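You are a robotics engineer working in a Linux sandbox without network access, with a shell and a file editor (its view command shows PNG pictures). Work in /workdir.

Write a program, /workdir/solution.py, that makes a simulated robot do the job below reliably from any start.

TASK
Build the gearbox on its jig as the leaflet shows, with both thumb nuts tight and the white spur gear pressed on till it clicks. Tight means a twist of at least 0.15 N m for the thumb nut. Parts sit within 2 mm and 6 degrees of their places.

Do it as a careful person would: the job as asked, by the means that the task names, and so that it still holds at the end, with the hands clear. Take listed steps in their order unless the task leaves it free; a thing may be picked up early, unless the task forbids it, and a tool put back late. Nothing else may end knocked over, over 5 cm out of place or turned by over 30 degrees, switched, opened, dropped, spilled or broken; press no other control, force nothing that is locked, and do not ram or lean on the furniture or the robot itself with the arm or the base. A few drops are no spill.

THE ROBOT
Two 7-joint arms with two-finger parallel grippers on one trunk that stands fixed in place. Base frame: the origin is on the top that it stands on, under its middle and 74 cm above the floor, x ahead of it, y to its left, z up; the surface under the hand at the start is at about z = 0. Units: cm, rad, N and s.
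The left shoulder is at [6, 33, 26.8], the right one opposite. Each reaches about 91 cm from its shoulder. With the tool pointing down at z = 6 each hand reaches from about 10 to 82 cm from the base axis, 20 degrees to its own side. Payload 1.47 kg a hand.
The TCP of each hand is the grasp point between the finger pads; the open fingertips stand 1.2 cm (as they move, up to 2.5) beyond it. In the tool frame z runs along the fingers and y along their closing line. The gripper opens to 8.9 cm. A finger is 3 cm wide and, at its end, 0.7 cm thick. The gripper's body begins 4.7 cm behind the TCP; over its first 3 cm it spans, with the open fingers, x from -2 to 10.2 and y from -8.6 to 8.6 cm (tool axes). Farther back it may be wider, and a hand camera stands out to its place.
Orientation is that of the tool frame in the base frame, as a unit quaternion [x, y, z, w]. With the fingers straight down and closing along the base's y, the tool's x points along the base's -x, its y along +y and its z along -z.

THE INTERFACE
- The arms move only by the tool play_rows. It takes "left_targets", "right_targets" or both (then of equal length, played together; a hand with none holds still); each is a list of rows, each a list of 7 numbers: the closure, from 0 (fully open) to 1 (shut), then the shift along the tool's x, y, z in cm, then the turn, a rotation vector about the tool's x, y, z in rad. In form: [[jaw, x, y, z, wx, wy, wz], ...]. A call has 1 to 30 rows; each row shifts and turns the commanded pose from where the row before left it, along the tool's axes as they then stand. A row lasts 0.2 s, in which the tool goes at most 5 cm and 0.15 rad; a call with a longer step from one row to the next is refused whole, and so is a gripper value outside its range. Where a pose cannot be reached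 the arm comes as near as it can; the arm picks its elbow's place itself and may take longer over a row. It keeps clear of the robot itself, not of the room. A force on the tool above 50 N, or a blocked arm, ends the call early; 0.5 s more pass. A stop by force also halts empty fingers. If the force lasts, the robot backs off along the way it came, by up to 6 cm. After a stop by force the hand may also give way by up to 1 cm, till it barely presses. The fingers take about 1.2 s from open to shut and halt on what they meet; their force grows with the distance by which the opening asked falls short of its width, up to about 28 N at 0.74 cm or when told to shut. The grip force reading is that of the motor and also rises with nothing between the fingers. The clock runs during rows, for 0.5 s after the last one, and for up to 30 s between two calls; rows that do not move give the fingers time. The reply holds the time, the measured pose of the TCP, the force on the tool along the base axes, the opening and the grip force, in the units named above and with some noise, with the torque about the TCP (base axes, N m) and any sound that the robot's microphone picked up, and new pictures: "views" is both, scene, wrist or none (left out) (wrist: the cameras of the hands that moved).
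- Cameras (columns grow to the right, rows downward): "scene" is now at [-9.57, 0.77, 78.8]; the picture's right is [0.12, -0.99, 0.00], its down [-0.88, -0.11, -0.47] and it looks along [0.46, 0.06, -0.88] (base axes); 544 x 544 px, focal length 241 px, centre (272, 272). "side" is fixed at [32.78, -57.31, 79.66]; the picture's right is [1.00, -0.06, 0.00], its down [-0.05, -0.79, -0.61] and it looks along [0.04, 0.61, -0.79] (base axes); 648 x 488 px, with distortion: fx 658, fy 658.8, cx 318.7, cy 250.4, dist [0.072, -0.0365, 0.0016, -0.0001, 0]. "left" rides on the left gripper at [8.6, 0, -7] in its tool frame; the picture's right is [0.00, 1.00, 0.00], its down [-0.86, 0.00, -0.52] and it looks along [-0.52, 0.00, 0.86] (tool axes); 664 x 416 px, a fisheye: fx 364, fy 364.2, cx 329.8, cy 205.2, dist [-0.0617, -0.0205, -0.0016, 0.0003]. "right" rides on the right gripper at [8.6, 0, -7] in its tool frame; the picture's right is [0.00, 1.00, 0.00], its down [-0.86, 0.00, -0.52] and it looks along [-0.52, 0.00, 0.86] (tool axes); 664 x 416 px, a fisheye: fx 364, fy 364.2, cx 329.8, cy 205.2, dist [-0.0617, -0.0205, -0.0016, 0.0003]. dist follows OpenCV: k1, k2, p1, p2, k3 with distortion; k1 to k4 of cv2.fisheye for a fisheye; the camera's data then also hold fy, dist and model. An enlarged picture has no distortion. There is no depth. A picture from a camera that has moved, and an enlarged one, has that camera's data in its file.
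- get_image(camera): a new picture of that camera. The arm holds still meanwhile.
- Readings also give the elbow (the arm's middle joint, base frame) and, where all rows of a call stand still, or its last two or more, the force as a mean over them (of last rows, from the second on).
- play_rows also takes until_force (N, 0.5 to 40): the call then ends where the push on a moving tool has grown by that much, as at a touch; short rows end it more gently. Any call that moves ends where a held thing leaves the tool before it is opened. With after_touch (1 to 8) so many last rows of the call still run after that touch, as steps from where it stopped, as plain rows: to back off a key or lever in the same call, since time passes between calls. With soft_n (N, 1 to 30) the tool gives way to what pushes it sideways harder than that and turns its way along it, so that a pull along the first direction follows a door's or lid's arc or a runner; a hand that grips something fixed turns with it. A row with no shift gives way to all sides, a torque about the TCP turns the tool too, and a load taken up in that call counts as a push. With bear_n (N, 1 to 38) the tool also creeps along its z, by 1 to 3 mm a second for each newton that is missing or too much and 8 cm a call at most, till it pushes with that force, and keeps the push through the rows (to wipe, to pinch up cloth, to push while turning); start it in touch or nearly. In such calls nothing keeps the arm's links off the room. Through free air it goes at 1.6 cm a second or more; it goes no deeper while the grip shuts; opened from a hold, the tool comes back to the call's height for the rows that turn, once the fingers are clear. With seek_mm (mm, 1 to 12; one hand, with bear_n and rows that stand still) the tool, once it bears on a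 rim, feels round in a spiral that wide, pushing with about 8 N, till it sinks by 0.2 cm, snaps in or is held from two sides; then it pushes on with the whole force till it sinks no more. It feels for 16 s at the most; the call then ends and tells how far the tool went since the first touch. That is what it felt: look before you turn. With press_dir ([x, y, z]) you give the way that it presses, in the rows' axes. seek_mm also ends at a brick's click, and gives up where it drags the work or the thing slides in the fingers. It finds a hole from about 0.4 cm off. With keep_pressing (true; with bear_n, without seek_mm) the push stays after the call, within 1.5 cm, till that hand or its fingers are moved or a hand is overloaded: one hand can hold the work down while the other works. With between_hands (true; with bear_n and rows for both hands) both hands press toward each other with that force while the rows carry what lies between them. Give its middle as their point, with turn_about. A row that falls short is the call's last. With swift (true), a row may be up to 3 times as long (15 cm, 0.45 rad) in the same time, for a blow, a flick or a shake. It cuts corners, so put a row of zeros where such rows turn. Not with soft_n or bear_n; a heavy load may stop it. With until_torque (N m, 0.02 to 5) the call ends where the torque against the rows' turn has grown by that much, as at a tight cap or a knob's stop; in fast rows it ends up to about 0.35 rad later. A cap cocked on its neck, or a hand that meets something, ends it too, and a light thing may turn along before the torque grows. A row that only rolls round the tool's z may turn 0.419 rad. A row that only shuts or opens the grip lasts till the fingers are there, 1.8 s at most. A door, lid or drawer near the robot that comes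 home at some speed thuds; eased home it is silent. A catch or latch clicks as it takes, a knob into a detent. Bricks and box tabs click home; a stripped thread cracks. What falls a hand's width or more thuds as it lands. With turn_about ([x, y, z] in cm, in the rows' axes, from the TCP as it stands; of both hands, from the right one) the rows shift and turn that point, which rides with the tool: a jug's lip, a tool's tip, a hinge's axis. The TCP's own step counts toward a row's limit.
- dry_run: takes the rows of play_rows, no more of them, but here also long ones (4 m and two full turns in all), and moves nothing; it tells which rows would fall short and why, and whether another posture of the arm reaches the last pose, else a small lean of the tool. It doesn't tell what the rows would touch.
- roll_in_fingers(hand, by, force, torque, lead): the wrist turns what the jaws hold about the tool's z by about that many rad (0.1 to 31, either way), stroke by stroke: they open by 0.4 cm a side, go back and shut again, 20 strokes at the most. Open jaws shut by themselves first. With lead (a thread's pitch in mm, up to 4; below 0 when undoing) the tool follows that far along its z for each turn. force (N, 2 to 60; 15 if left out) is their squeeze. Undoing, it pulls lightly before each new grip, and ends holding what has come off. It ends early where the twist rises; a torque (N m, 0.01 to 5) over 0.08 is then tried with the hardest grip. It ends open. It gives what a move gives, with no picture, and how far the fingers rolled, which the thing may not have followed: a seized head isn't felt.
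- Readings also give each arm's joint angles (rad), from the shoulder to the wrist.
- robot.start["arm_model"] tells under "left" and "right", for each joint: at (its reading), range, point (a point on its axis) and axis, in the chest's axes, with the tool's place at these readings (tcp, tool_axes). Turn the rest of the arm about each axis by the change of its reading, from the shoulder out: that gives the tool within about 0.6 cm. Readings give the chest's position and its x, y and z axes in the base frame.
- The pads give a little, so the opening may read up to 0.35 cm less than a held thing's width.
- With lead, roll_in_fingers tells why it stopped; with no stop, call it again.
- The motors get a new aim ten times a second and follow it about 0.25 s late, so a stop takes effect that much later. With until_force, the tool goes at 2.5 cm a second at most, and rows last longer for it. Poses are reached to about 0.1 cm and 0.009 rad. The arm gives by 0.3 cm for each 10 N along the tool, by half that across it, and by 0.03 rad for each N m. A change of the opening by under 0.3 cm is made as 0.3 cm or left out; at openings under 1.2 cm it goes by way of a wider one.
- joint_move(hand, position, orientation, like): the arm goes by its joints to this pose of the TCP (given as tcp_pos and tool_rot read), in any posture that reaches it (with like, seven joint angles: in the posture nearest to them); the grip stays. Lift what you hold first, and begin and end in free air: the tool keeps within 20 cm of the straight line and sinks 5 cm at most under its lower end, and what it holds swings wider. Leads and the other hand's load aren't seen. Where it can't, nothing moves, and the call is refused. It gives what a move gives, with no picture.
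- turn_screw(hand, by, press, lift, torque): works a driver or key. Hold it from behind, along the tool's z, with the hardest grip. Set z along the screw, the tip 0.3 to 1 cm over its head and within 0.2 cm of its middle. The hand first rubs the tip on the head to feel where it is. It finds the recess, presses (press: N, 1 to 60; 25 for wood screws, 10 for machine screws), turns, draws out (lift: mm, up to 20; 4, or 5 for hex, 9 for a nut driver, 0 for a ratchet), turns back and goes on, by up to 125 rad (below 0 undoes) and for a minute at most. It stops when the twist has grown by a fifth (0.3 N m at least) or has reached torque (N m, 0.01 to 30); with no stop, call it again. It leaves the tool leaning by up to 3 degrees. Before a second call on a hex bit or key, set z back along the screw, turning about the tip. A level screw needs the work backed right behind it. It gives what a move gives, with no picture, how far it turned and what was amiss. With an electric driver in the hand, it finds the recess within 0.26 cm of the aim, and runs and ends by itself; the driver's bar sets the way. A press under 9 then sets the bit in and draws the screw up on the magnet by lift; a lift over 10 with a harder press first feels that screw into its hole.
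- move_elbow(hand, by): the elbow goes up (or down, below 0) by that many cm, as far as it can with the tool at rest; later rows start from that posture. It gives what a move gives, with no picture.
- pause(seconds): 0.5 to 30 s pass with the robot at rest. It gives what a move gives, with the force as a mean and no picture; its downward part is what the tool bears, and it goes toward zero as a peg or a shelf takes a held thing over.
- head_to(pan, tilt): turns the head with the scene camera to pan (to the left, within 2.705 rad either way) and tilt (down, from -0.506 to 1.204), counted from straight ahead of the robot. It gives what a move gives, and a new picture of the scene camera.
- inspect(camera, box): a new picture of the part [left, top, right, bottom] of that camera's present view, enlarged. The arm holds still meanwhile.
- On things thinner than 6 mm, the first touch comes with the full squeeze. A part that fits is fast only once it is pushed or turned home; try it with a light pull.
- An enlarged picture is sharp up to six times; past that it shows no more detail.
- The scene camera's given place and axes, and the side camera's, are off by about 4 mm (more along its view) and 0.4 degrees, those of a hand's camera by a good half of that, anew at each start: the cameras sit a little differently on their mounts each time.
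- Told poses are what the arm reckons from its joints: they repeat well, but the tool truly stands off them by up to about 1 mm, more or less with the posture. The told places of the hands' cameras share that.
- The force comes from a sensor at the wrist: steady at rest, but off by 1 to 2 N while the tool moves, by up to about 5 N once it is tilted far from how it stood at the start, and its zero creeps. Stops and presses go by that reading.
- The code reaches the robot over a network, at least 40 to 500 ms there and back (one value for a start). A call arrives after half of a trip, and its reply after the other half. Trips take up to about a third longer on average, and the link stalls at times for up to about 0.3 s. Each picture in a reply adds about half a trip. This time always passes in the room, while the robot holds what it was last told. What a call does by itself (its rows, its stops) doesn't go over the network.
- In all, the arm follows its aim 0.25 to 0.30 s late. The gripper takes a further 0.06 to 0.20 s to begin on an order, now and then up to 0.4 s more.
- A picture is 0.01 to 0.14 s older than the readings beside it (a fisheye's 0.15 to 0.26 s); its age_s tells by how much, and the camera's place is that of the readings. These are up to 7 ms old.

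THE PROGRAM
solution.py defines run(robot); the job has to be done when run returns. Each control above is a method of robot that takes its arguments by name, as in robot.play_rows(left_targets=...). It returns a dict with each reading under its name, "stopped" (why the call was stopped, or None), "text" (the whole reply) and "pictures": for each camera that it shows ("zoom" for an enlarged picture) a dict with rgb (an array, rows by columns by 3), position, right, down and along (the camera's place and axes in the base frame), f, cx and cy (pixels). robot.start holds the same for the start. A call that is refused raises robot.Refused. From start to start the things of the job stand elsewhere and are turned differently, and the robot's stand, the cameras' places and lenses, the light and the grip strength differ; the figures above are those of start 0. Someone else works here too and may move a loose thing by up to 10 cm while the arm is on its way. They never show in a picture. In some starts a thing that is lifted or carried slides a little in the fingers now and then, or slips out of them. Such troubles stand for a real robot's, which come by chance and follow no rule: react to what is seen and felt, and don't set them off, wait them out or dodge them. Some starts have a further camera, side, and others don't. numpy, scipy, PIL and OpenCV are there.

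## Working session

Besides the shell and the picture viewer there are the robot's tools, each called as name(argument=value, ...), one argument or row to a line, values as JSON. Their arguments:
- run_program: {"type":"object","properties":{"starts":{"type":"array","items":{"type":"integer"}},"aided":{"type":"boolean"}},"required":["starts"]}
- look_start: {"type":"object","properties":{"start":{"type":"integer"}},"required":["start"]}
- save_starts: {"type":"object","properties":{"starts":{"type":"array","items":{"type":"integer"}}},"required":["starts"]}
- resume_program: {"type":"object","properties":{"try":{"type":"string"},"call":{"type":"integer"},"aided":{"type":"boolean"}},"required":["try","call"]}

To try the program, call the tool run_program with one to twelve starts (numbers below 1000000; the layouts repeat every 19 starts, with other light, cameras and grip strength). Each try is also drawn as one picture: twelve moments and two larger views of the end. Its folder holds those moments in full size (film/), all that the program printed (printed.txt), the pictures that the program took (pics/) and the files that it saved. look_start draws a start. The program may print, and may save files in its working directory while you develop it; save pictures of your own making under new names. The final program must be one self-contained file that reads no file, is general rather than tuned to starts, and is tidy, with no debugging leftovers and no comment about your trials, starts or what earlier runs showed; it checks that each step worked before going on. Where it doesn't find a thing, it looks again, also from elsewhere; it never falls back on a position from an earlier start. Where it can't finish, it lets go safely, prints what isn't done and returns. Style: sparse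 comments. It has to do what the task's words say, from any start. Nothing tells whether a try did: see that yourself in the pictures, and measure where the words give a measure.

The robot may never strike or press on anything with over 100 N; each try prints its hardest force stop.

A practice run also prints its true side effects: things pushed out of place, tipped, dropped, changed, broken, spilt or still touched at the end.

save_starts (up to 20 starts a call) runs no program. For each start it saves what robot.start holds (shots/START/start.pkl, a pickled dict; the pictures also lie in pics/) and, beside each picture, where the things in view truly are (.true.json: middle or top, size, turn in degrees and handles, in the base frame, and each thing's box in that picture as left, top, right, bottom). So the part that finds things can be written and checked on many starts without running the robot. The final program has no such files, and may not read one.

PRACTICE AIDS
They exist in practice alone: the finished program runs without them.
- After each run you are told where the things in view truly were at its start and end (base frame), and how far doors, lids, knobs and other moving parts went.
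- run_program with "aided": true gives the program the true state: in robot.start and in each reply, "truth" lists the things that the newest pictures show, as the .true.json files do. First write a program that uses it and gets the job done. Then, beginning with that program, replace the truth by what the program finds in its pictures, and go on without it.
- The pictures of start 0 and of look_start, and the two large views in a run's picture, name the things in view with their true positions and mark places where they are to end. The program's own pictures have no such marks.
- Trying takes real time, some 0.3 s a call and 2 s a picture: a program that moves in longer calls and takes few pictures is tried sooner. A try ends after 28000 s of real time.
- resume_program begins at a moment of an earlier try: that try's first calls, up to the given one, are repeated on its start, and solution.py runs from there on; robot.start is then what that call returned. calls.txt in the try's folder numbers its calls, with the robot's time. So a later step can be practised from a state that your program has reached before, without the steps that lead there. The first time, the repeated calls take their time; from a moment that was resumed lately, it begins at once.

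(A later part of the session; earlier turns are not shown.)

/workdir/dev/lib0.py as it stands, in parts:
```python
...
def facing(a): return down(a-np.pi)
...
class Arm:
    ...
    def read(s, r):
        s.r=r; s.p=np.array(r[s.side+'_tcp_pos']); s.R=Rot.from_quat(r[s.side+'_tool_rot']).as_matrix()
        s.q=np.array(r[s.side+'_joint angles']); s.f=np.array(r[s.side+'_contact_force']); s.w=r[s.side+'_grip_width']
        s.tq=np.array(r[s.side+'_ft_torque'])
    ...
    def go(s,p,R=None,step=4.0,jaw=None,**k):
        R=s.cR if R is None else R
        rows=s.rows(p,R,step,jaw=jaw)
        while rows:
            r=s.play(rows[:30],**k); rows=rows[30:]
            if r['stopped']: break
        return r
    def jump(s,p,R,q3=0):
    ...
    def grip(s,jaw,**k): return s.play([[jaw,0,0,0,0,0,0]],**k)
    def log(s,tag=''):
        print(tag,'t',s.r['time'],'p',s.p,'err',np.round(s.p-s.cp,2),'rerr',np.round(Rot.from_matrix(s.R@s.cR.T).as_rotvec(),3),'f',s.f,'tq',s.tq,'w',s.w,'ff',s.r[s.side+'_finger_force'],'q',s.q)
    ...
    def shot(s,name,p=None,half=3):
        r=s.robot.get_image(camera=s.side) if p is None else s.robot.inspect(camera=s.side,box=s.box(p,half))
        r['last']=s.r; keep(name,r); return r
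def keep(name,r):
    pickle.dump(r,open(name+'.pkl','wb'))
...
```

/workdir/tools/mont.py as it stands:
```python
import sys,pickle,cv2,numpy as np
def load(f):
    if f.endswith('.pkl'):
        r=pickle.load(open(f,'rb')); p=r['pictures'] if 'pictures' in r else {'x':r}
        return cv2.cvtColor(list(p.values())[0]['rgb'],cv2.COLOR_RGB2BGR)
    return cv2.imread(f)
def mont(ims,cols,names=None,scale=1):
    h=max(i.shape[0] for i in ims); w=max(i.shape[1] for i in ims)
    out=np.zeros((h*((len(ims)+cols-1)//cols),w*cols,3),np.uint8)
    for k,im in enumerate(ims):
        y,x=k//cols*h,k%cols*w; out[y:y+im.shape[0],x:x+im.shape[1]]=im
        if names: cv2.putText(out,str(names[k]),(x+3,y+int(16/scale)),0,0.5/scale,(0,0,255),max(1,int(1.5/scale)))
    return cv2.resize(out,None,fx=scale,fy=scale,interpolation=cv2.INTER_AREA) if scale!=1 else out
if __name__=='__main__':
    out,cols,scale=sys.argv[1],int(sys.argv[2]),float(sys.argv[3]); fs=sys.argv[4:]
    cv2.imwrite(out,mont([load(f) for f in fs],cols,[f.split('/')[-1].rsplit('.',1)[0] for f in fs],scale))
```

View /workdir/view/a.png

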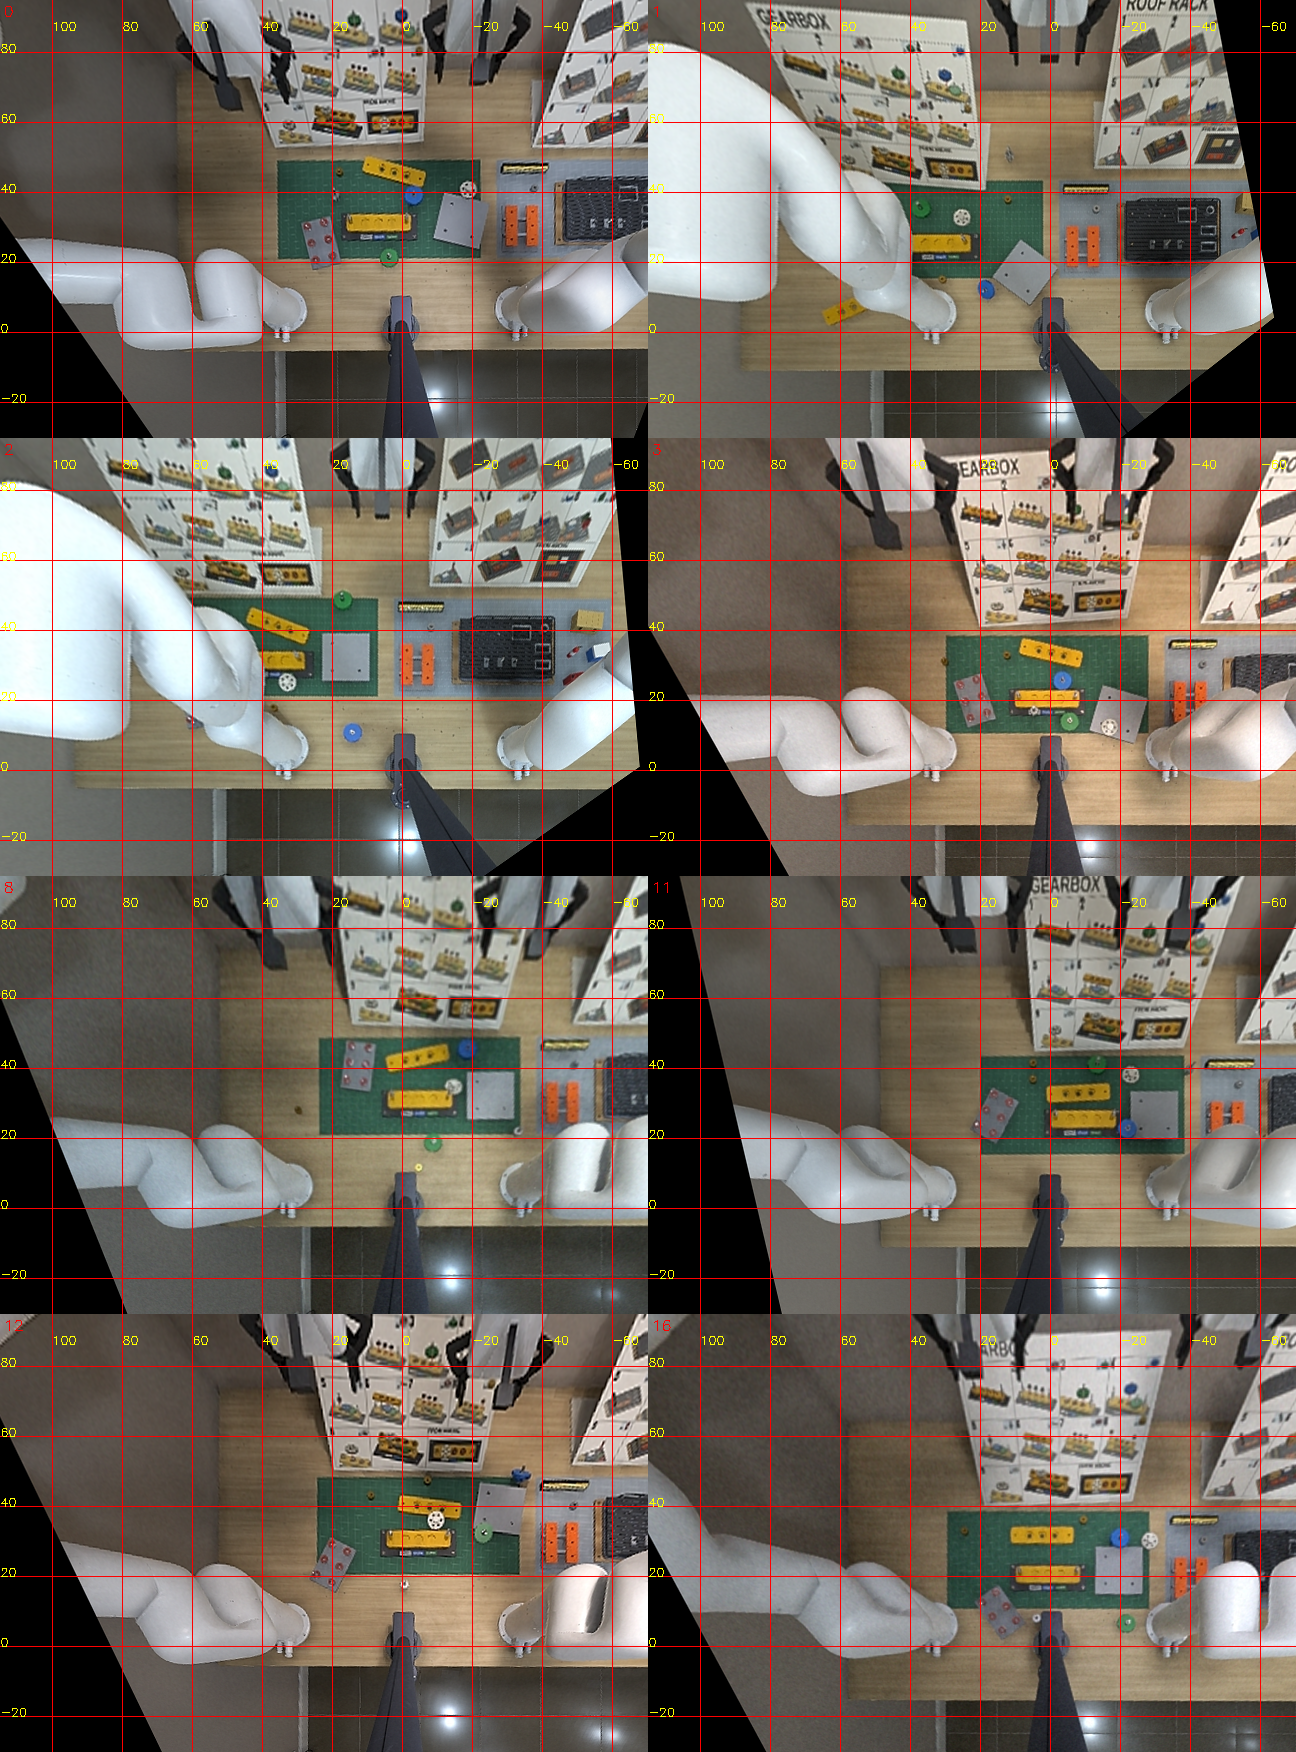

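```bash
cd /workdir; cat > dev/e2.py <<'E'
def run(robot):
    t0=time.time()
    a=Arm(robot,'right'); pi=np.pi
    l=Arm(robot,'left')
    l.jump([20,31,52],facing(-0.2)); l.log(); keep('sc',robot.get_image(camera='scene')); keep('sd',robot.get_image(camera='side'))
    a.jump([40,-5,22],facing(pi/2)); a.log()
    for n,p,h in [('idl',[37.2,-3.7,2.1],3.5),('out',[20.3,3.3,2.1],3.5),('inp',[37.4,17.9,2.6],3),('brg',[25.5,20.2,1.7],2),('spur',[39.1,-19.0,2],3.5),('plate',[44.8,1.7,.9],4),('nut',[44.9,17.2,.6],1.6),('jig',[29.5,4.8,2.5],5),('post',[29.5,-2.8,5],3.5)]:
        p=np.array(p)
        for k,(az,back,z) in enumerate([(pi/2,2,8.5+p[2]*0.3),(0,8.6,13)]):
          try:
            R=facing(az)
            if k==0: a.go(a.cp*[1,1,0]+[0,0,13])
            a.jump(np.r_[p[:2]-R[:2,0]*back*k,13],R)
            if k==0: a.go(np.r_[p[:2]+R[:2,0]*back,10.5 if n in('jig','post') else z])
            a.log(n); a.shot(f'{n}{k}',p,h)
          except robot.Refused as e: print(n,k,e)
    a.jump([22,-8,10],facing(pi/2)); a.log()
    for jaw in (0,0.25,0.5,0.65,0.75,0.9,1.0):
        a.grip(jaw); a.grip(jaw)
        a.go([22,-8,3.2])
        r=a.go([22,-8,0.5],step=0.1,until_force=3); a.log('touch %.2f'%jaw)
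        r=robot.pause(seconds=0.5); a.read(r); a.log()
        a.go([22,-8,4])
        a.shot('fing%d'%(jaw*100))
    print(time.time()-t0)
E
cat dev/lib0.py dev/e2.py > solution.py
```

```text
(no output)
```

run_program(
  starts=[0],
)

```text
start 0: the program ran to its end; ended at 135 s after 108 calls; force stops 0; side effects: none; picture: runs/006_start0/film.png
truly, at the start (base frame, cm): gearbox bearing middle [19.7, 23.8, 1.7], turned -77.0 degrees; gearbox bearing middle [24.4, 24.9, 1.7], turned -77.0 degrees; gearbox bearing middle [29.0, 26.0, 1.7], turned -77.0 degrees; gearbox bearing middle [20.8, 19.1, 1.7], turned -77.0 degrees; gearbox bearing middle [25.5, 20.2, 1.7], turned -77.0 degrees; gearbox bearing middle [30.2, 21.3, 1.7], turned -77.0 degrees; output gear middle [20.3, 3.3, 2.1], turned -2.0 degrees; idler gear middle [37.2, -3.7, 2.1], turned 74.0 degrees; input gear middle [37.4, 17.9, 2.6], turned -68.0 degrees; top plate middle [44.8, 1.7, 0.5], turned -106.0 degrees; thumb nut middle [44.9, 17.2, 0.6], turned -42.0 degrees; thumb nut middle [41.0, -20.5, 0.6], turned -2.0 degrees; spur gear middle [39.1, -19.0, 2.0], turned 19.0 degrees; gear block middle [30.8, -17.2, 0.6], turned -104.0 degrees; bearing board middle [24.9, 22.5, 0.8], turned -77.0 degrees; gearbox leaflet middle [62.4, 14.7, 13.3], turned -88.0 degrees
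truly, at the end (base frame, cm): gearbox bearing middle [19.7, 23.8, 1.7], turned -77.0 degrees; gearbox bearing middle [24.4, 24.9, 1.7], turned -77.0 degrees; gearbox bearing middle [29.0, 26.0, 1.7], turned -77.0 degrees; gearbox bearing middle [20.8, 19.1, 1.7], turned -77.0 degrees; gearbox bearing middle [25.5, 20.2, 1.7], turned -77.0 degrees; gearbox bearing middle [30.2, 21.3, 1.7], turned -77.0 degrees; output gear middle [20.3, 3.3, 2.1], turned -2.0 degrees; idler gear middle [37.2, -3.7, 2.1], turned 74.0 degrees; input gear middle [37.4, 17.9, 2.6], turned -68.0 degrees; top plate middle [44.8, 1.7, 0.5], turned -106.0 degrees; thumb nut middle [44.9, 17.2, 0.6], turned -42.0 degrees; thumb nut middle [41.0, -20.5, 0.6], turned -2.0 degrees; spur gear middle [39.1, -19.0, 2.0], turned 19.0 degrees; gear block middle [30.8, -17.2, 0.6], turned -104.0 degrees; sand board middle [29.0, -31.1, 1.7], turned 0.0 degrees; board rest middle [29.0, -34.0, 0.7], turned 0.0 degrees
ar along as the tool got"]
touch 0.65 t 109.3 p [22.02 -8.02  2.48] err [0. 0. 0.] rerr [0. 0. 0.] f [-0.2  0.1  0.4] tq [ 0.02 -0.03  0.01] w 3.07 ff 0.0 q [ 1.025 -0.087 -0.024  2.868 -0.002  0.36  -0.574]
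 t 110.5 p [22.02 -8.03  2.48] err [ 0.   -0.01  0.  ] rerr [0. 0. 0.] f [-0.4 -0.1  0.2] tq [ 0.02 -0.05  0.01] w 3.07 ff 0.1 q [ 1.025 -0.087 -0.024  2.868 -0.002  0.36  -0.576]
  STOP stopped in row 9 (right hand): the force on the tool changed by as much as was asked; the commanded pose now lies on the row's line, as far along as the tool got ["stopped in row 9 (right hand): the force on the tool changed by as much as was asked; the commanded pose now lies on the row's line, as far along as the tool got"]
touch 0.75 t 116.9 p [21.95 -8.    2.53] err [0. 0. 0.] rerr [0. 0. 0.] f [-0.4 -0.2  0.4] tq [ 0.02 -0.06  0.  ] w 2.21 ff 0.0 q [ 1.021 -0.089 -0.019  2.868  0.     0.361 -0.572]
 t 118.1 p [21.95 -8.    2.53] err [0. 0. 0.] rerr [0. 0. 0.] f [-0.4 -0.2  0.3] tq [ 0.03 -0.05  0.  ] w 2.21 ff 0.1 q [ 1.021 -0.089 -0.019  2.868  0.     0.361 -0.574]
  STOP stopped in row 9 (right hand): the force on the tool changed by as much as was asked; the commanded pose now lies on the row's line, as far along as the tool got ["stopped in row 9 (right hand): the force on the tool changed by as much as was asked; the commanded pose now lies on the row's line, as far along as the tool got"]
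touch 0.90 t 124.8 p [21.99 -8.01  2.5 ] err [0. 0. 0.] rerr [0. 0. 0.] f [-0.2 -0.1  0.7] tq [ 0.05 -0.03  0.  ] w 0.79 ff 0.1 q [ 1.016 -0.089 -0.016  2.868  0.002  0.36  -0.567]
 t 126.0 p [21.99 -8.02  2.5 ] err [ 0.   -0.01  0.  ] rerr [0. 0. 0.] f [-0.1 -0.2  0.9] tq [ 0.05 -0.01  0.  ] w 0.79 ff 0.0 q [ 1.016 -0.089 -0.016  2.868  0.002  0.36  -0.567]
  STOP stopped in row 11 (right hand): the force on the tool changed by as much as was asked; the commanded pose now lies on the row's line, as far along as the tool got ["stopped in row 11 (right hand): the force on the tool changed by as much as was asked; the commanded pose now lies on the row's line, as far along as the tool got"]
touch 1.00 t 132.8 p [21.99 -8.    2.43] err [0. 0. 0.] rerr [0. 0. 0.] f [-0.4 -0.2  0.4] tq [ 0.05 -0.07  0.  ] w 0.0 ff 22.7 q [ 1.012 -0.086 -0.012  2.868  0.002  0.358 -0.576]
 t 134.0 p [21.99 -8.01  2.43] err [ 0.   -0.01  0.  ] rerr [ 0.001 -0.001 -0.   ] f [-0.4 -0.2  0.4] tq [ 0.05 -0.06  0.  ] w 0.0 ff 22.5 q [ 1.012 -0.086 -0.012  2.868  0.002  0.356 -0.578]
119.37397861480713
```

```bash
cd /workdir; d=$(ls -d runs/* | tail -1); echo $d; grep -v "^jump" $d/printed.txt | cut -c1-220; python3 tools/mont.py view/a.png 3 0.8 $d/{idl0,out0,inp0,idl1,out1,inp1}.pkl;  python3 tools/mont.py view/b.png 3 0.8 $d/{brg0,spur0,nut0,brg1,spur1,nut1}.pkl; python3 tools/mont.py view/c.png 3 0.8 $d/{plate0,jig0,post0,plate1,jig1,post1}.pkl
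```

```text
runs/006_start0
 t 3.4 p [20.01 31.01 52.04] err [0.01 0.01 0.04] rerr [-0.    -0.002 -0.   ] f [ 0.5  0.  -0.4] tq [-0.02  0.06  0.  ] w 8.88 ff 0.1 q [ 0.155 -0.801 -0.003  1.772 -0.003  2.169 -0.051]
 t 6.8 p [40.02 -5.   22.  ] err [0.02 0.   0.  ] rerr [-0.001  0.004 -0.003] f [-0.3 -0.5  0.1] tq [ 0.08 -0.04  0.01] w 8.88 ff 0.1 q [ 0.707 -0.084 -0.017  2.157 -0.002  1.072 -0.878]
idl t 10.2 p [37.24 -1.71  9.11] err [ 0.04 -0.01 -0.02] rerr [-0.003  0.003 -0.003] f [-0.1 -0.1  0.3] tq [ 0.03 -0.02  0.01] w 8.88 ff 0.1 q [ 0.742  0.126  0.045  2.323 -0.009  0.698 -0.777]
idl t 13.2 p [28.58 -3.75 13.01] err [-0.02 -0.05  0.01] rerr [ 0.004  0.002 -0.   ] f [-0.3 -0.4  0.3] tq [ 0.07 -0.04  0.  ] w 8.88 ff 0.0 q [ 0.855 -0.187  0.058  2.546  0.021  0.78   0.897]
out t 17.8 p [20.24  5.27  9.1 ] err [-0.06 -0.03 -0.03] rerr [-0.003 -0.     0.003] f [-0.3 -0.4  0.4] tq [ 0.06 -0.04  0.  ] w 8.88 ff 0.0 q [ 1.072  0.026  0.143  2.45  -0.007  0.667 -0.354]
out t 20.9 p [11.7   3.31 13.04] err [-0.    0.01  0.04] rerr [ 0.    -0.002 -0.   ] f [-0.5 -0.1  0.3] tq [ 0.02 -0.06  0.  ] w 8.88 ff 0.1 q [ 1.382 -0.194  0.033  2.553  0.007  0.782  1.41 ]
inp t 26.2 p [37.42 19.96  9.3 ] err [0.02 0.06 0.02] rerr [-0.     0.003  0.003] f [-0.4 -0.2  0.1] tq [ 0.03 -0.05  0.  ] w 8.88 ff 0.0 q [ 1.011  0.632  0.03   1.552 -0.019  0.96  -0.525]
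inp t 29.2 p [28.84 17.92 12.97] err [ 0.04  0.02 -0.03] rerr [ 0.004 -0.002  0.004] f [-0.2 -0.3  0. ] tq [ 0.06 -0.03 -0.01] w 8.88 ff 0.0 q [ 1.141  0.391  0.007  1.82  -0.003  0.927  1.148]
brg t 34.3 p [25.47 22.21  8.99] err [-0.03  0.01 -0.02] rerr [-0.001  0.004  0.003] f [ 0.  -0.5  0.1] tq [0.09 0.   0.01] w 8.88 ff 0.2 q [ 1.189  0.539  0.051  1.712 -0.031  0.894 -0.321]
brg t 37.3 p [16.91 20.17 12.99] err [ 0.01 -0.03 -0.01] rerr [ 0.002  0.004 -0.002] f [-0.3  0.   0.2] tq [-0.01 -0.04  0.  ] w 8.88 ff 0.0 q [ 1.386  0.346 -0.021  1.885  0.014  0.909  1.36 ]
spur t 43.4 p [ 39.09 -17.03   9.07] err [-0.01 -0.03 -0.03] rerr [ 0.001  0.004 -0.001] f [-0.4 -0.1  0.3] tq [ 0.03 -0.06  0.01] w 8.88 ff 0.2 q [ 0.45  -0.096  0.     2.592  0.003  0.648 -1.124]
spur t 46.5 p [ 30.48 -18.99  12.97] err [-0.02  0.01 -0.03] rerr [ 0.     0.    -0.002] f [-0.4  0.1  0.5] tq [-0.01 -0.05  0.  ] w 8.88 ff 0.1 q [ 0.524 -0.52  -0.003  2.826 -0.003  0.838  0.524]
plate t 51.1 p [44.87  3.7   8.83] err [0.07 0.   0.06] rerr [ 0.003  0.003 -0.   ] f [-0.2 -0.2  0.2] tq [ 0.04 -0.02  0.  ] w 8.88 ff 0.1 q [ 0.73   0.389  0.03   1.955 -0.01   0.798 -0.81 ]
plate t 54.1 p [36.18  1.68 12.97] err [-0.02 -0.02 -0.03] rerr [ 0.004 -0.002 -0.002] f [-0.2 -0.2  0.1] tq [ 0.03 -0.03  0.01] w 8.88 ff 0.1 q [ 0.888  0.096 -0.035  2.231  0.005  0.812  0.852]
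nut t 59.1 p [44.87 19.22  8.66] err [-0.03  0.02 -0.02] rerr [0.001 0.004 0.003] f [-0.4 -0.1  0.1] tq [ 0.03 -0.06  0.  ] w 8.88 ff 0.1 q [ 0.901  0.768  0.04   1.342 -0.028  1.033 -0.628]
nut t 62.1 p [36.33 17.2  12.99] err [ 0.03  0.   -0.01] rerr [ 0.006  0.002 -0.   ] f [-0.2 -0.3  0.5] tq [ 0.03 -0.02  0.  ] w 8.88 ff 0.0 q [1.025 0.482 0.002 1.681 0.003 0.976 1.025]
jig t 66.7 p [29.54  6.8  10.57] err [0.04 0.   0.07] rerr [0.003 0.    0.001] f [-0.9 -0.4  0.3] tq [ 0.05 -0.12  0.01] w 8.88 ff 0.1 q [ 1.002  0.15   0.035  2.243 -0.007  0.747 -0.532]
jig t 69.8 p [20.86  4.83 13.01] err [-0.04  0.03  0.01] rerr [-0.     0.002 -0.006] f [-0.3  0.1  0.3] tq [-0.01 -0.05  0.  ] w 8.88 ff 0.1 q [ 1.089 -0.066  0.106  2.419  0.01   0.789  1.192]
post t 74.8 p [29.48 -0.81 10.43] err [-0.02 -0.01 -0.07] rerr [-0.001  0.001  0.001] f [0.2 0.3 0.4] tq [-0.03  0.04  0.  ] w 8.88 ff 0.1 q [ 0.909 -0.033  0.031  2.473  0.002  0.705 -0.632]
post t 77.9 p [20.92 -2.81 13.02] err [ 0.02 -0.01  0.02] rerr [ 0.002 -0.004 -0.   ] f [ 0.  -0.1  0.4] tq [0.02 0.   0.01] w 8.88 ff 0.0 q [ 1.058 -0.305  0.056  2.658  0.021  0.785  1.094]
 t 80.9 p [21.98 -7.96 10.  ] err [-0.02  0.04  0.  ] rerr [0.003 0.    0.006] f [-0.4 -0.2  0.2] tq [ 0.04 -0.06  0.01] w 8.88 ff 0.0 q [ 1.037 -0.375 -0.038  2.82  -0.019  0.695 -0.56 ]
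  STOP stopped in row 10 (right hand): the force on the tool changed by as much as was asked; the commanded pose now lies on the row's line, as far along as the tool got ["stopped in row 10 (right hand): the force on the
touch 0.00 t 86.5 p [22.03 -8.05  2.42] err [0. 0. 0.] rerr [0. 0. 0.] f [-0.1 -0.4  0.3] tq [ 0.04 -0.04  0.  ] w 8.88 ff 0.0 q [ 1.033 -0.084 -0.035  2.868 -0.005  0.358 -0.571]
 t 87.7 p [22.04 -8.03  2.43] err [0.01 0.02 0.01] rerr [ 0.     0.    -0.003] f [ 0.  -0.3 -0.2] tq [0.04 0.   0.  ] w 8.88 ff 0.0 q [ 1.035 -0.084 -0.035  2.868 -0.003  0.358 -0.572]
  STOP stopped in row 3 (right hand): the force on the tool changed by as much as was asked; the commanded pose now lies on the row's line, as far along as the tool got ["stopped in row 3 (right hand): the force on the t
touch 0.25 t 93.1 p [21.97 -7.94  3.1 ] err [0. 0. 0.] rerr [0. 0. 0.] f [-0.4 -0.4  0.1] tq [ 0.07 -0.06  0.01] w 6.67 ff 0.1 q [ 1.031 -0.113 -0.03   2.866 -0.005  0.389 -0.569]
 t 94.3 p [21.98 -7.93  3.11] err [0.01 0.01 0.01] rerr [0. 0. 0.] f [-0.5 -0.5 -0.1] tq [ 0.08 -0.06  0.  ] w 6.67 ff 0.1 q [ 1.031 -0.113 -0.031  2.866 -0.003  0.389 -0.571]
  STOP stopped in row 11 (right hand): the force on the tool changed by as much as was asked; the commanded pose now lies on the row's line, as far along as the tool got ["stopped in row 11 (right hand): the force on the
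touch 0.50 t 101.5 p [22.03 -8.    2.37] err [0. 0. 0.] rerr [0. 0. 0.] f [-0.5 -0.7  0.8] tq [ 0.05 -0.06  0.  ] w 4.39 ff 0.0 q [ 1.028 -0.082 -0.03   2.868 -0.002  0.354 -0.574]
 t 102.7 p [22.03 -7.99  2.37] err [0.   0.01 0.  ] rerr [0. 0. 0.] f [-0.6 -0.6  0.6] tq [ 0.05 -0.08  0.01] w 4.39 ff 0.1 q [ 1.028 -0.082 -0.03   2.866 -0.002  0.354 -0.574]
  STOP stopped in row 9 (right hand): the force on the tool changed by as much as was asked; the commanded pose now lies on the row's line, as far along as the tool got ["stopped in row 9 (right hand): the force on the t
touch 0.65 t 109.3 p [22.02 -8.02  2.48] err [0. 0. 0.] rerr [0. 0. 0.] f [-0.2  0.1  0.4] tq [ 0.02 -0.03  0.01] w 3.07 ff 0.0 q [ 1.025 -0.087 -0.024  2.868 -0.002  0.36  -0.574]
 t 110.5 p [22.02 -8.03  2.48] err [ 0.   -0.01  0.  ] rerr [0. 0. 0.] f [-0.4 -0.1  0.2] tq [ 0.02 -0.05  0.01] w 3.07 ff 0.1 q [ 1.025 -0.087 -0.024  2.868 -0.002  0.36  -0.576]
  STOP stopped in row 9 (right hand): the force on the tool changed by as much as was asked; the commanded pose now lies on the row's line, as far along as the tool got ["stopped in row 9 (right hand): the force on the t
touch 0.75 t 116.9 p [21.95 -8.    2.53] err [0. 0. 0.] rerr [0. 0. 0.] f [-0.4 -0.2  0.4] tq [ 0.02 -0.06  0.  ] w 2.21 ff 0.0 q [ 1.021 -0.089 -0.019  2.868  0.     0.361 -0.572]
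 t 118.1 p [21.95 -8.    2.53] err [0. 0. 0.] rerr [0. 0. 0.] f [-0.4 -0.2  0.3] tq [ 0.03 -0.05  0.  ] w 2.21 ff 0.1 q [ 1.021 -0.089 -0.019  2.868  0.     0.361 -0.574]
  STOP stopped in row 9 (right hand): the force on the tool changed by as much as was asked; the commanded pose now lies on the row's line, as far along as the tool got ["stopped in row 9 (right hand): the force on the t
touch 0.90 t 124.8 p [21.99 -8.01  2.5 ] err [0. 0. 0.] rerr [0. 0. 0.] f [-0.2 -0.1  0.7] tq [ 0.05 -0.03  0.  ] w 0.79 ff 0.1 q [ 1.016 -0.089 -0.016  2.868  0.002  0.36  -0.567]
 t 126.0 p [21.99 -8.02  2.5 ] err [ 0.   -0.01  0.  ] rerr [0. 0. 0.] f [-0.1 -0.2  0.9] tq [ 0.05 -0.01  0.  ] w 0.79 ff 0.0 q [ 1.016 -0.089 -0.016  2.868  0.002  0.36  -0.567]
  STOP stopped in row 11 (right hand): the force on the tool changed by as much as was asked; the commanded pose now lies on the row's line, as far along as the tool got ["stopped in row 11 (right hand): the force on the
touch 1.00 t 132.8 p [21.99 -8.    2.43] err [0. 0. 0.] rerr [0. 0. 0.] f [-0.4 -0.2  0.4] tq [ 0.05 -0.07  0.  ] w 0.0 ff 22.7 q [ 1.012 -0.086 -0.012  2.868  0.002  0.358 -0.576]
 t 134.0 p [21.99 -8.01  2.43] err [ 0.   -0.01  0.  ] rerr [ 0.001 -0.001 -0.   ] f [-0.4 -0.2  0.4] tq [ 0.05 -0.06  0.  ] w 0.0 ff 22.5 q [ 1.012 -0.086 -0.012  2.868  0.002  0.356 -0.578]
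119.37397861480713
```

View /workdir/view/a.png

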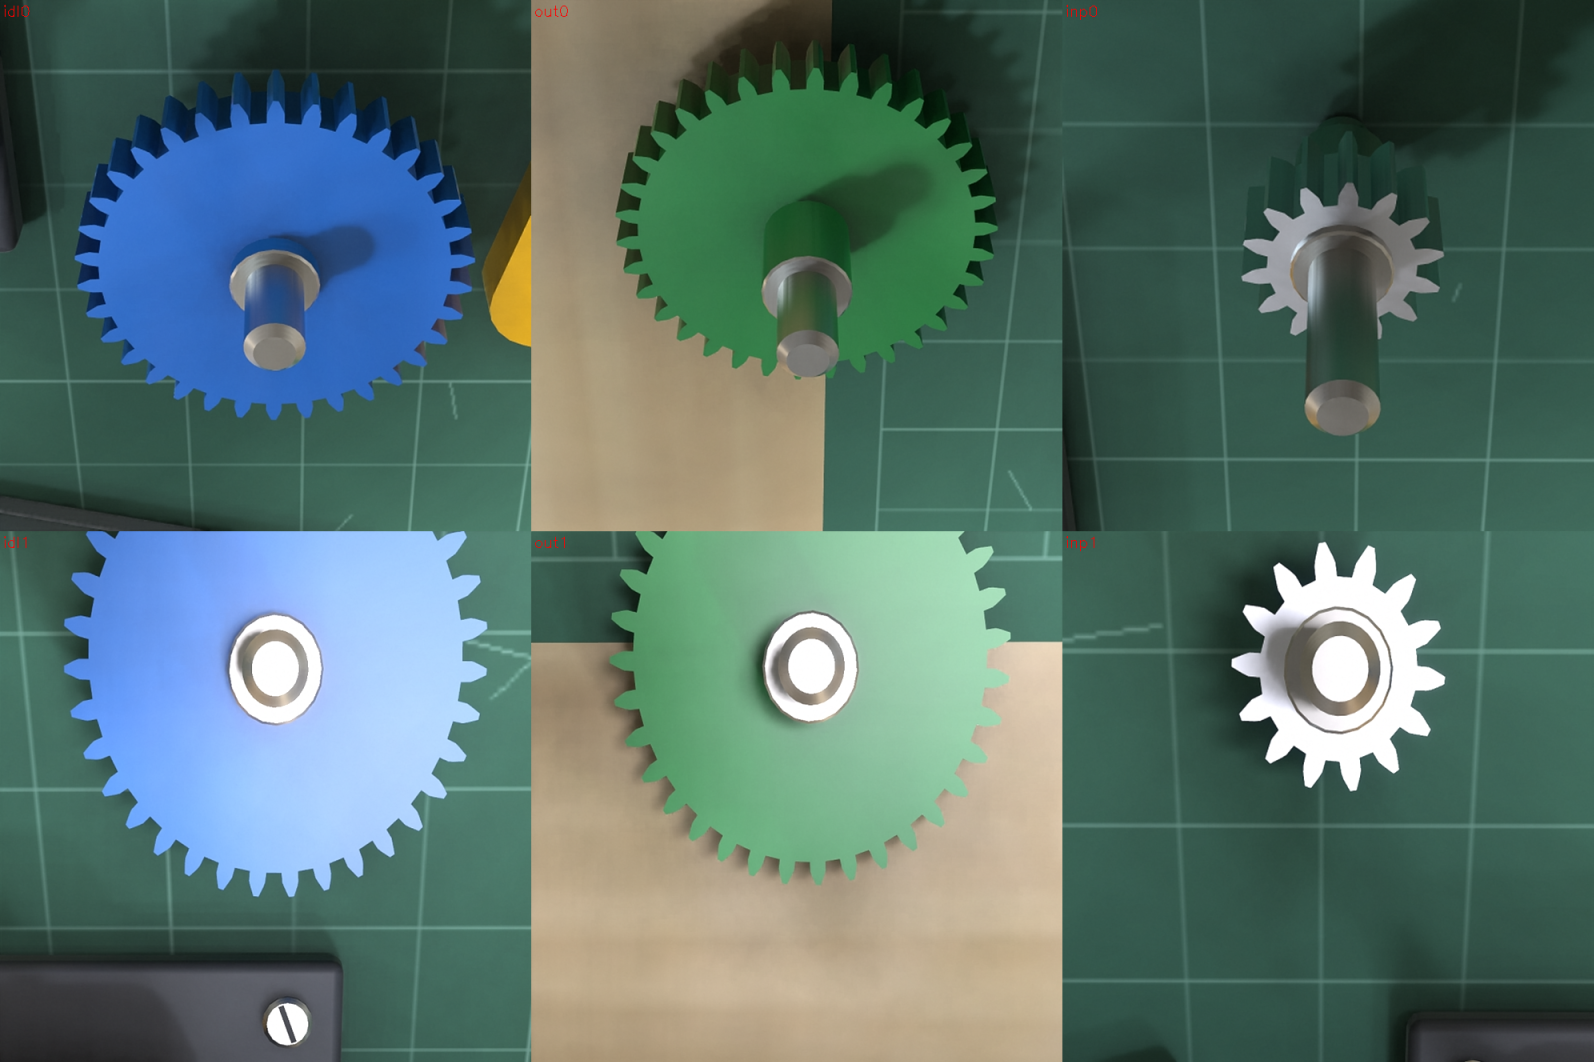

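View /workdir/view/b.png

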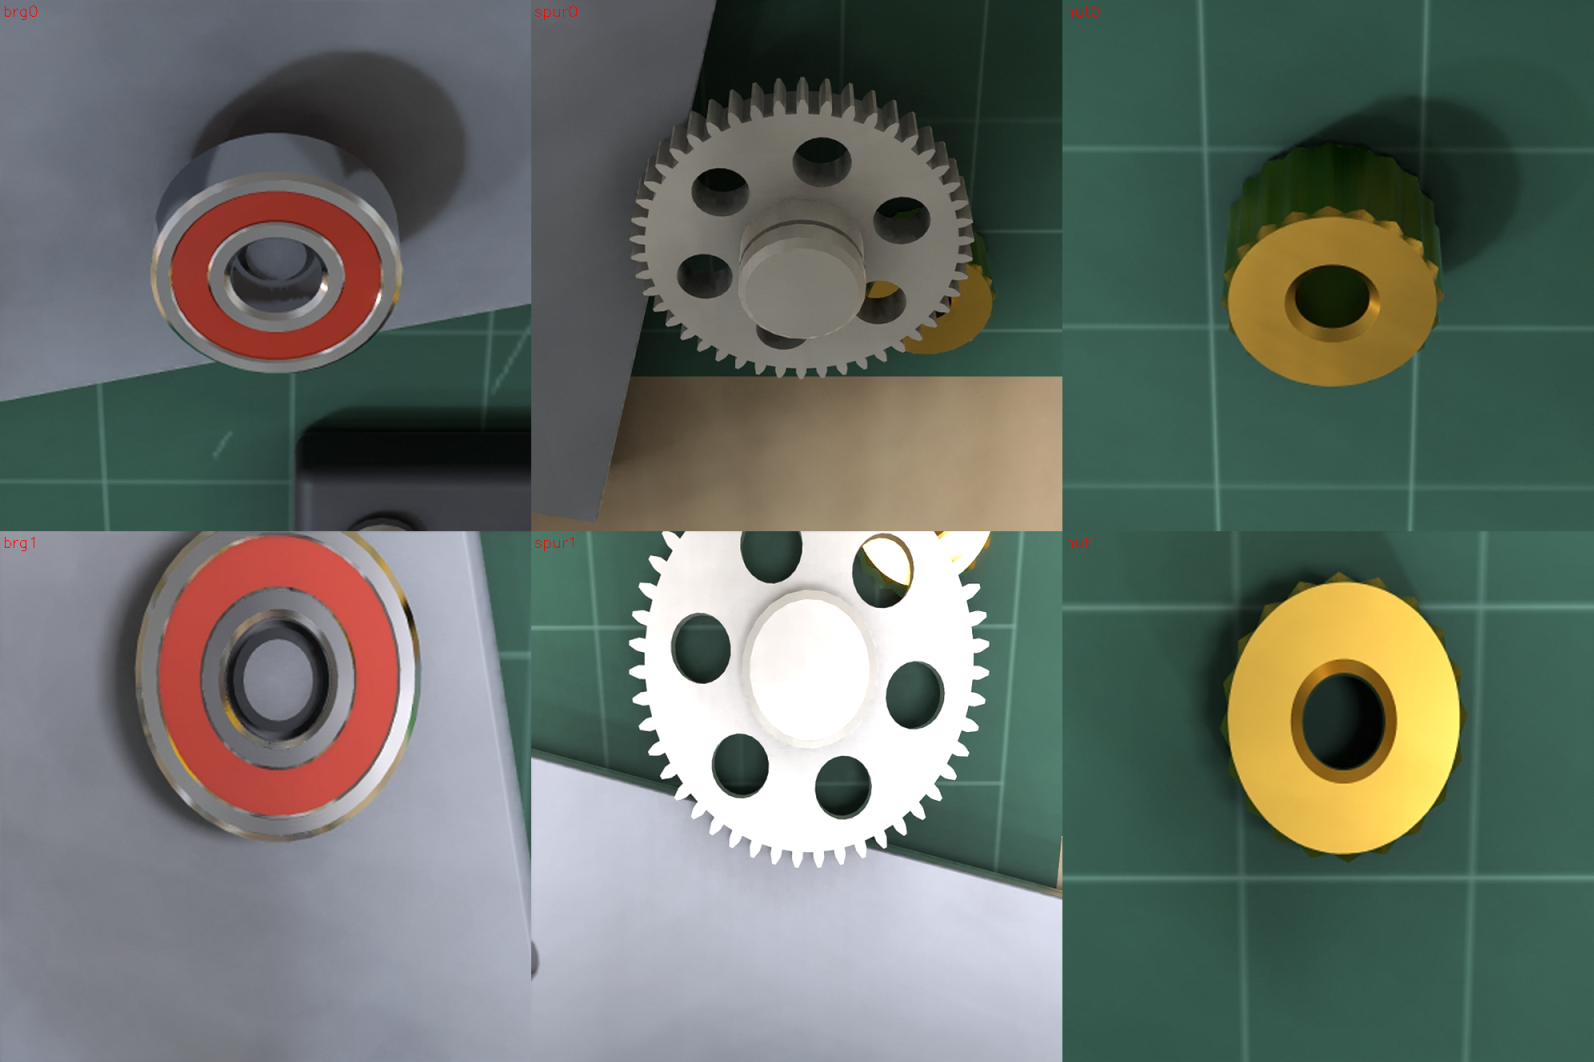

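View /workdir/view/c.png

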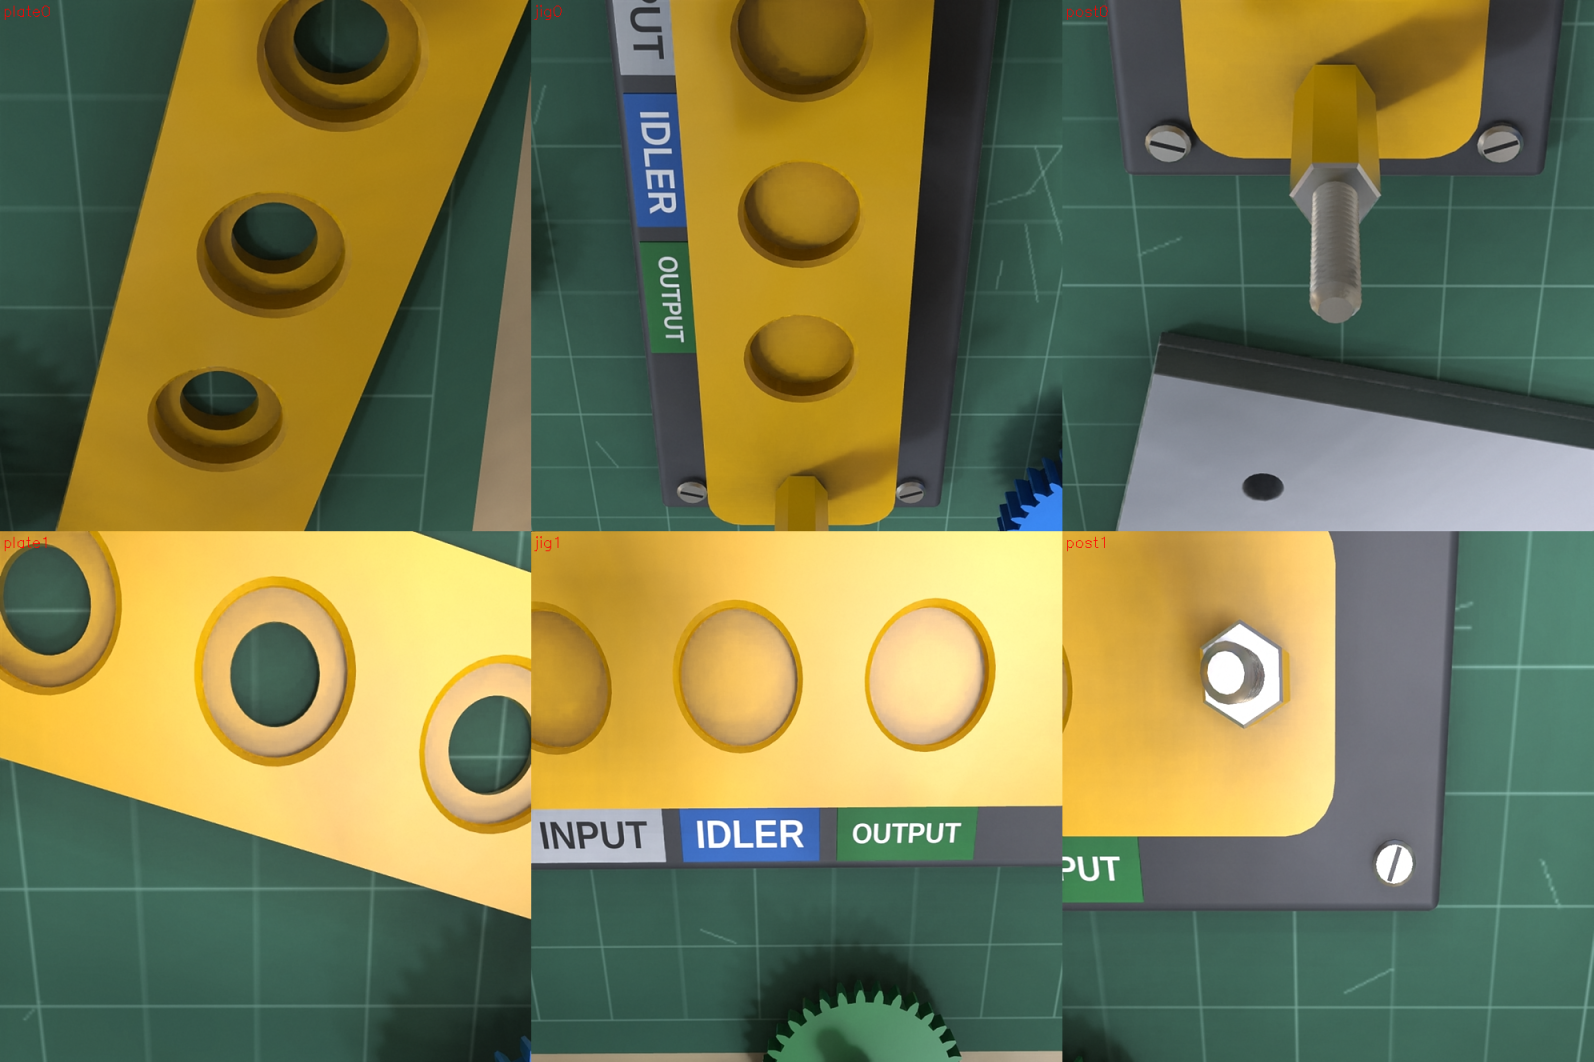

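```bash
cd /workdir; cat > tools/geo.py <<'E'
import sys; sys.path.insert(0,'/workdir/tools')
import pickle,numpy as np,cv2
from mont import mont
np.set_printoptions(suppress=True,linewidth=200,precision=3)
def pic(f):
    r=pickle.load(open(f,'rb')); return list(r['pictures'].values())[0]
def proj(c,P):
    d=P-c['position']; x=d@c['right']; y=d@c['down']; z=d@c['along']
    return np.stack([c['f']*x/z+c['cx'],c['f']*y/z+c['cy']],-1)
def ray(c,u,v): return c['along']+c['right']*(u-c['cx'])/c['f']+c['down']*(v-c['cy'])/c['f']
def onz(c,u,v,z):
    d=ray(c,u,v); return c['position']+d*(z-c['position'][2])/d[2]
def zat(c,u,v,xy):
    d=ray(c,u,v); t=(np.array(xy)-c['position'][:2])@d[:2]/(d[:2]@d[:2]); return c['position'][2]+t*d[2]
E
d=runs/006_start0; python3 - <<'E'
import sys; sys.path.insert(0,'tools')
from geo import *
d='runs/006_start0/'
k=1/0.8
def circ(c,l,r,z=None,xy=None):
    l=np.array(l)*k; r=np.array(r)*k; m=(l+r)/2
    if z is None: z=zat(c,*m,xy)
    return onz(c,*m,z), np.linalg.norm(onz(c,*l,z)-onz(c,*r,z))
c=pic(d+'idl0.pkl'); p,dia=circ(c,(255,352),(294,352),4.2); print('idl top',p,dia)
for n,l,r in [('shaft',(244,346),(305,346)),('collar',(230,285),(320,285)),('collar base',(230,272),(320,272)),('tips',(75,258),(474,260)),('root',(98,258),(452,260))]: print(n,*circ(c,l,r,xy=p[:2]))
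print(' face z from near tip', [zat(c,275*k,v*k,p[:2]+[0,2.68]) for v in (103,69)])
c=pic(d+'out0.pkl'); p,dia=circ(c,(787-531,358),(828-531,358),4.2); print('out top',p,dia)
for n,l,r in [('shaft',(777,353),(838,353)),('collar',(763,291),(851,291)),('tips',(616,215),(998,229))]: print(n,*circ(c,(l[0]-531,l[1]),(r[0]-531,r[1]),xy=p[:2]))
print(' face z from near tip', [zat(c,(812-531)*k,v*k,p[:2]+[0,2.68]) for v in (68,40)])
c=pic(d+'inp0.pkl'); p,dia=circ(c,(1316-1062,416),(1367-1062,416),5.2); print('inp top',p,dia)
for n,l,r in [('shaft',(1305,407),(1380,407)),('collar',(1291,275),(1393,275)),('tips',(1241,262),(1444,262))]: print(n,*circ(c,(l[0]-1062,l[1]),(r[0]-1062,r[1]),xy=p[:2]))
print(' face z from near tip', [zat(c,(1349-1062)*k,v*k,p[:2]+[0,1.18]) for v in (183,131)])
c=pic(d+'brg0.pkl')
for n,l,r in [('od',(151,275),(402,275)),('red',(172,276),(381,276)),('redin',(208,275),(345,275)),('bore',(230,275),(323,275))]: print(n,*circ(c,l,r,2.0))
c=pic(d+'nut0.pkl')
for n,l,r in [('od',(1228,302),(1437,302)),('ch',(1285,303),(1380,303)),('bore',(1295,297),(1370,297))]: print(n,*circ(c,(l[0]-1062,l[1]),(r[0]-1062,r[1]),1.2))
c=pic(d+'spur0.pkl'); p,dia=circ(c,(741-531,291),(863-531,291),2.8); print('spur top',p,dia)
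for n,l,r in [('hub',(738,284),(866,284)),('tips',(629,238),(974,238)),('root',(645,238),(958,238))]: print(n,*circ(c,(l[0]-531,l[1]),(r[0]-531,r[1]),xy=p[:2]))
print(' face z from near tip', [zat(c,(802-531)*k,v*k,p[:2]+[0,2.35]) for v in (101,77)])
E
```

```text
idl top [37.289 -3.736  4.2  ] 0.4874276655547758
shaft [37.289 -3.736  4.088] 0.7670524771611831
collar [37.296 -3.736  2.863] 1.2067956399164426
collar base [37.296 -3.736  2.581] 1.2241034001196176
tips [37.289 -3.736  2.291] 5.505940230370968
root [37.296 -3.736  2.291] 4.884979368914799
 face z from near tip [np.float64(2.619122337664578), np.float64(1.7348643533811643)]
out top [20.45   3.217  4.2  ] 0.5092744332245842
shaft [20.451  3.217  4.107] 0.7615421358697453
collar [20.456  3.217  2.872] 1.172323140803114
tips [20.47   3.217  1.286] 5.506378253465856
 face z from near tip [np.float64(1.5929648139908128), np.float64(0.7902086684000285)]
inp top [37.444 17.784  5.2  ] 0.5215885428058576
shaft [37.455 17.784  5.069] 0.7727570581399682
collar [37.456 17.784  2.903] 1.1801007804648092
tips [37.462 17.785  2.661] 2.3773879291521154
 face z from near tip [np.float64(2.7390152031324657), np.float64(1.6633682089051955)]
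od [25.633 20.186  2.   ] 2.2056302250834303
red [25.633 20.175  2.   ] 1.8371586802153177
redin [25.633 20.186  2.   ] 1.203869819469286
bore [25.633 20.186  2.   ] 0.8172254878949208
od [44.969 17.081  1.2  ] 1.8897732413562498
ch [44.969 17.069  1.2  ] 0.8592623222735288
bore [44.969 17.136  1.2  ] 0.6770667022650548
spur top [ 39.191 -19.066   2.8  ] 1.6278136985880336
hub [ 39.191 -19.066   2.649] 1.7209744056144987
tips [ 39.187 -19.066   1.597] 4.884896949779372
root [ 39.187 -19.066   1.597] 4.431804909500543
 face z from near tip [np.float64(1.8054329701227694), np.float64(1.1505032325368933)]
```

```bash
cd /workdir; python3 - <<'E'
import sys; sys.path.insert(0,'tools')
from geo import *
d='runs/004_start0/'
A=pic(d+'j1z.pkl'); B=pic(d+'j2z.pkl')
def tri(a,b):
    M=np.zeros((3,3)); v=np.zeros(3)
    for c,u in ((A,a),(B,b)):
        r=ray(c,*u); r/=np.linalg.norm(r); Q=np.eye(3)-np.outer(r,r); M+=Q; v+=Q@c['position']
    return np.linalg.solve(M,v)
a=lambda x,y:(x-664,y-664); b=lambda x,y:(x-664,y-1328)
print('stud',tri(a(798,960),b(1062,1473)))
print('pocket out',tri(a(953,894),b(1040,1552)))
print('pocket mid',tri(a(1053,894),b(1036,1637)))
print('pocket in',tri(a(1154,894),b(1032,1706)))
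print('screw',tri(a(779,798),b(1132,1349)))
print('label',tri(a(912,779),b(1132,1493)),tri(a(1201,779),b(1113,1703)))
E
python3 - <<'E'
import sys; sys.path.insert(0,'/workdir/tools')
from geo import *
ims=[]
def rect(c,x0,x1,y0,y1,s,z):
    X,Y=np.meshgrid(np.arange(x1,x0,-1/s),np.arange(y1,y0,-1/s),indexing='ij')
    uv=proj(c,np.stack([X,Y,X*0+z],-1)).astype(np.float32)-0.5
    im=cv2.remap(c['rgb'],uv[...,0],uv[...,1],cv2.INTER_CUBIC)[...,::-1].copy()
    for x in range(int(x0),int(x1)+1): cv2.putText(im,str(x),(0,int((x1-x)*s)),0,.4,(0,255,255)); cv2.line(im,(0,int((x1-x)*s)),(30,int((x1-x)*s)),(0,0,255))
    for y in range(int(y0),int(y1)+1): cv2.putText(im,str(y),(int((y1-y)*s),30),0,.4,(0,255,255)); cv2.line(im,(int((y1-y)*s),0),(int((y1-y)*s),20),(0,0,255))
    return im
d='/workdir/runs/004_start0/'
for n in ['j1z','j2z']: ims.append(rect(pic(d+n+'.pkl'),24,36,-8,18,50,3.0))
cv2.imwrite('/workdir/view/a.png',mont(ims,1))
E
```

```text
stud [29.416 -1.703  7.368]
pocket out [29.396  2.302  2.716]
pocket mid [29.385  5.949  2.751]
pocket in [29.408  9.638  2.683]
screw [26.47  -4.074  0.779]
label [25.783  0.792  0.61 ] [25.52  10.836  1.355]
```

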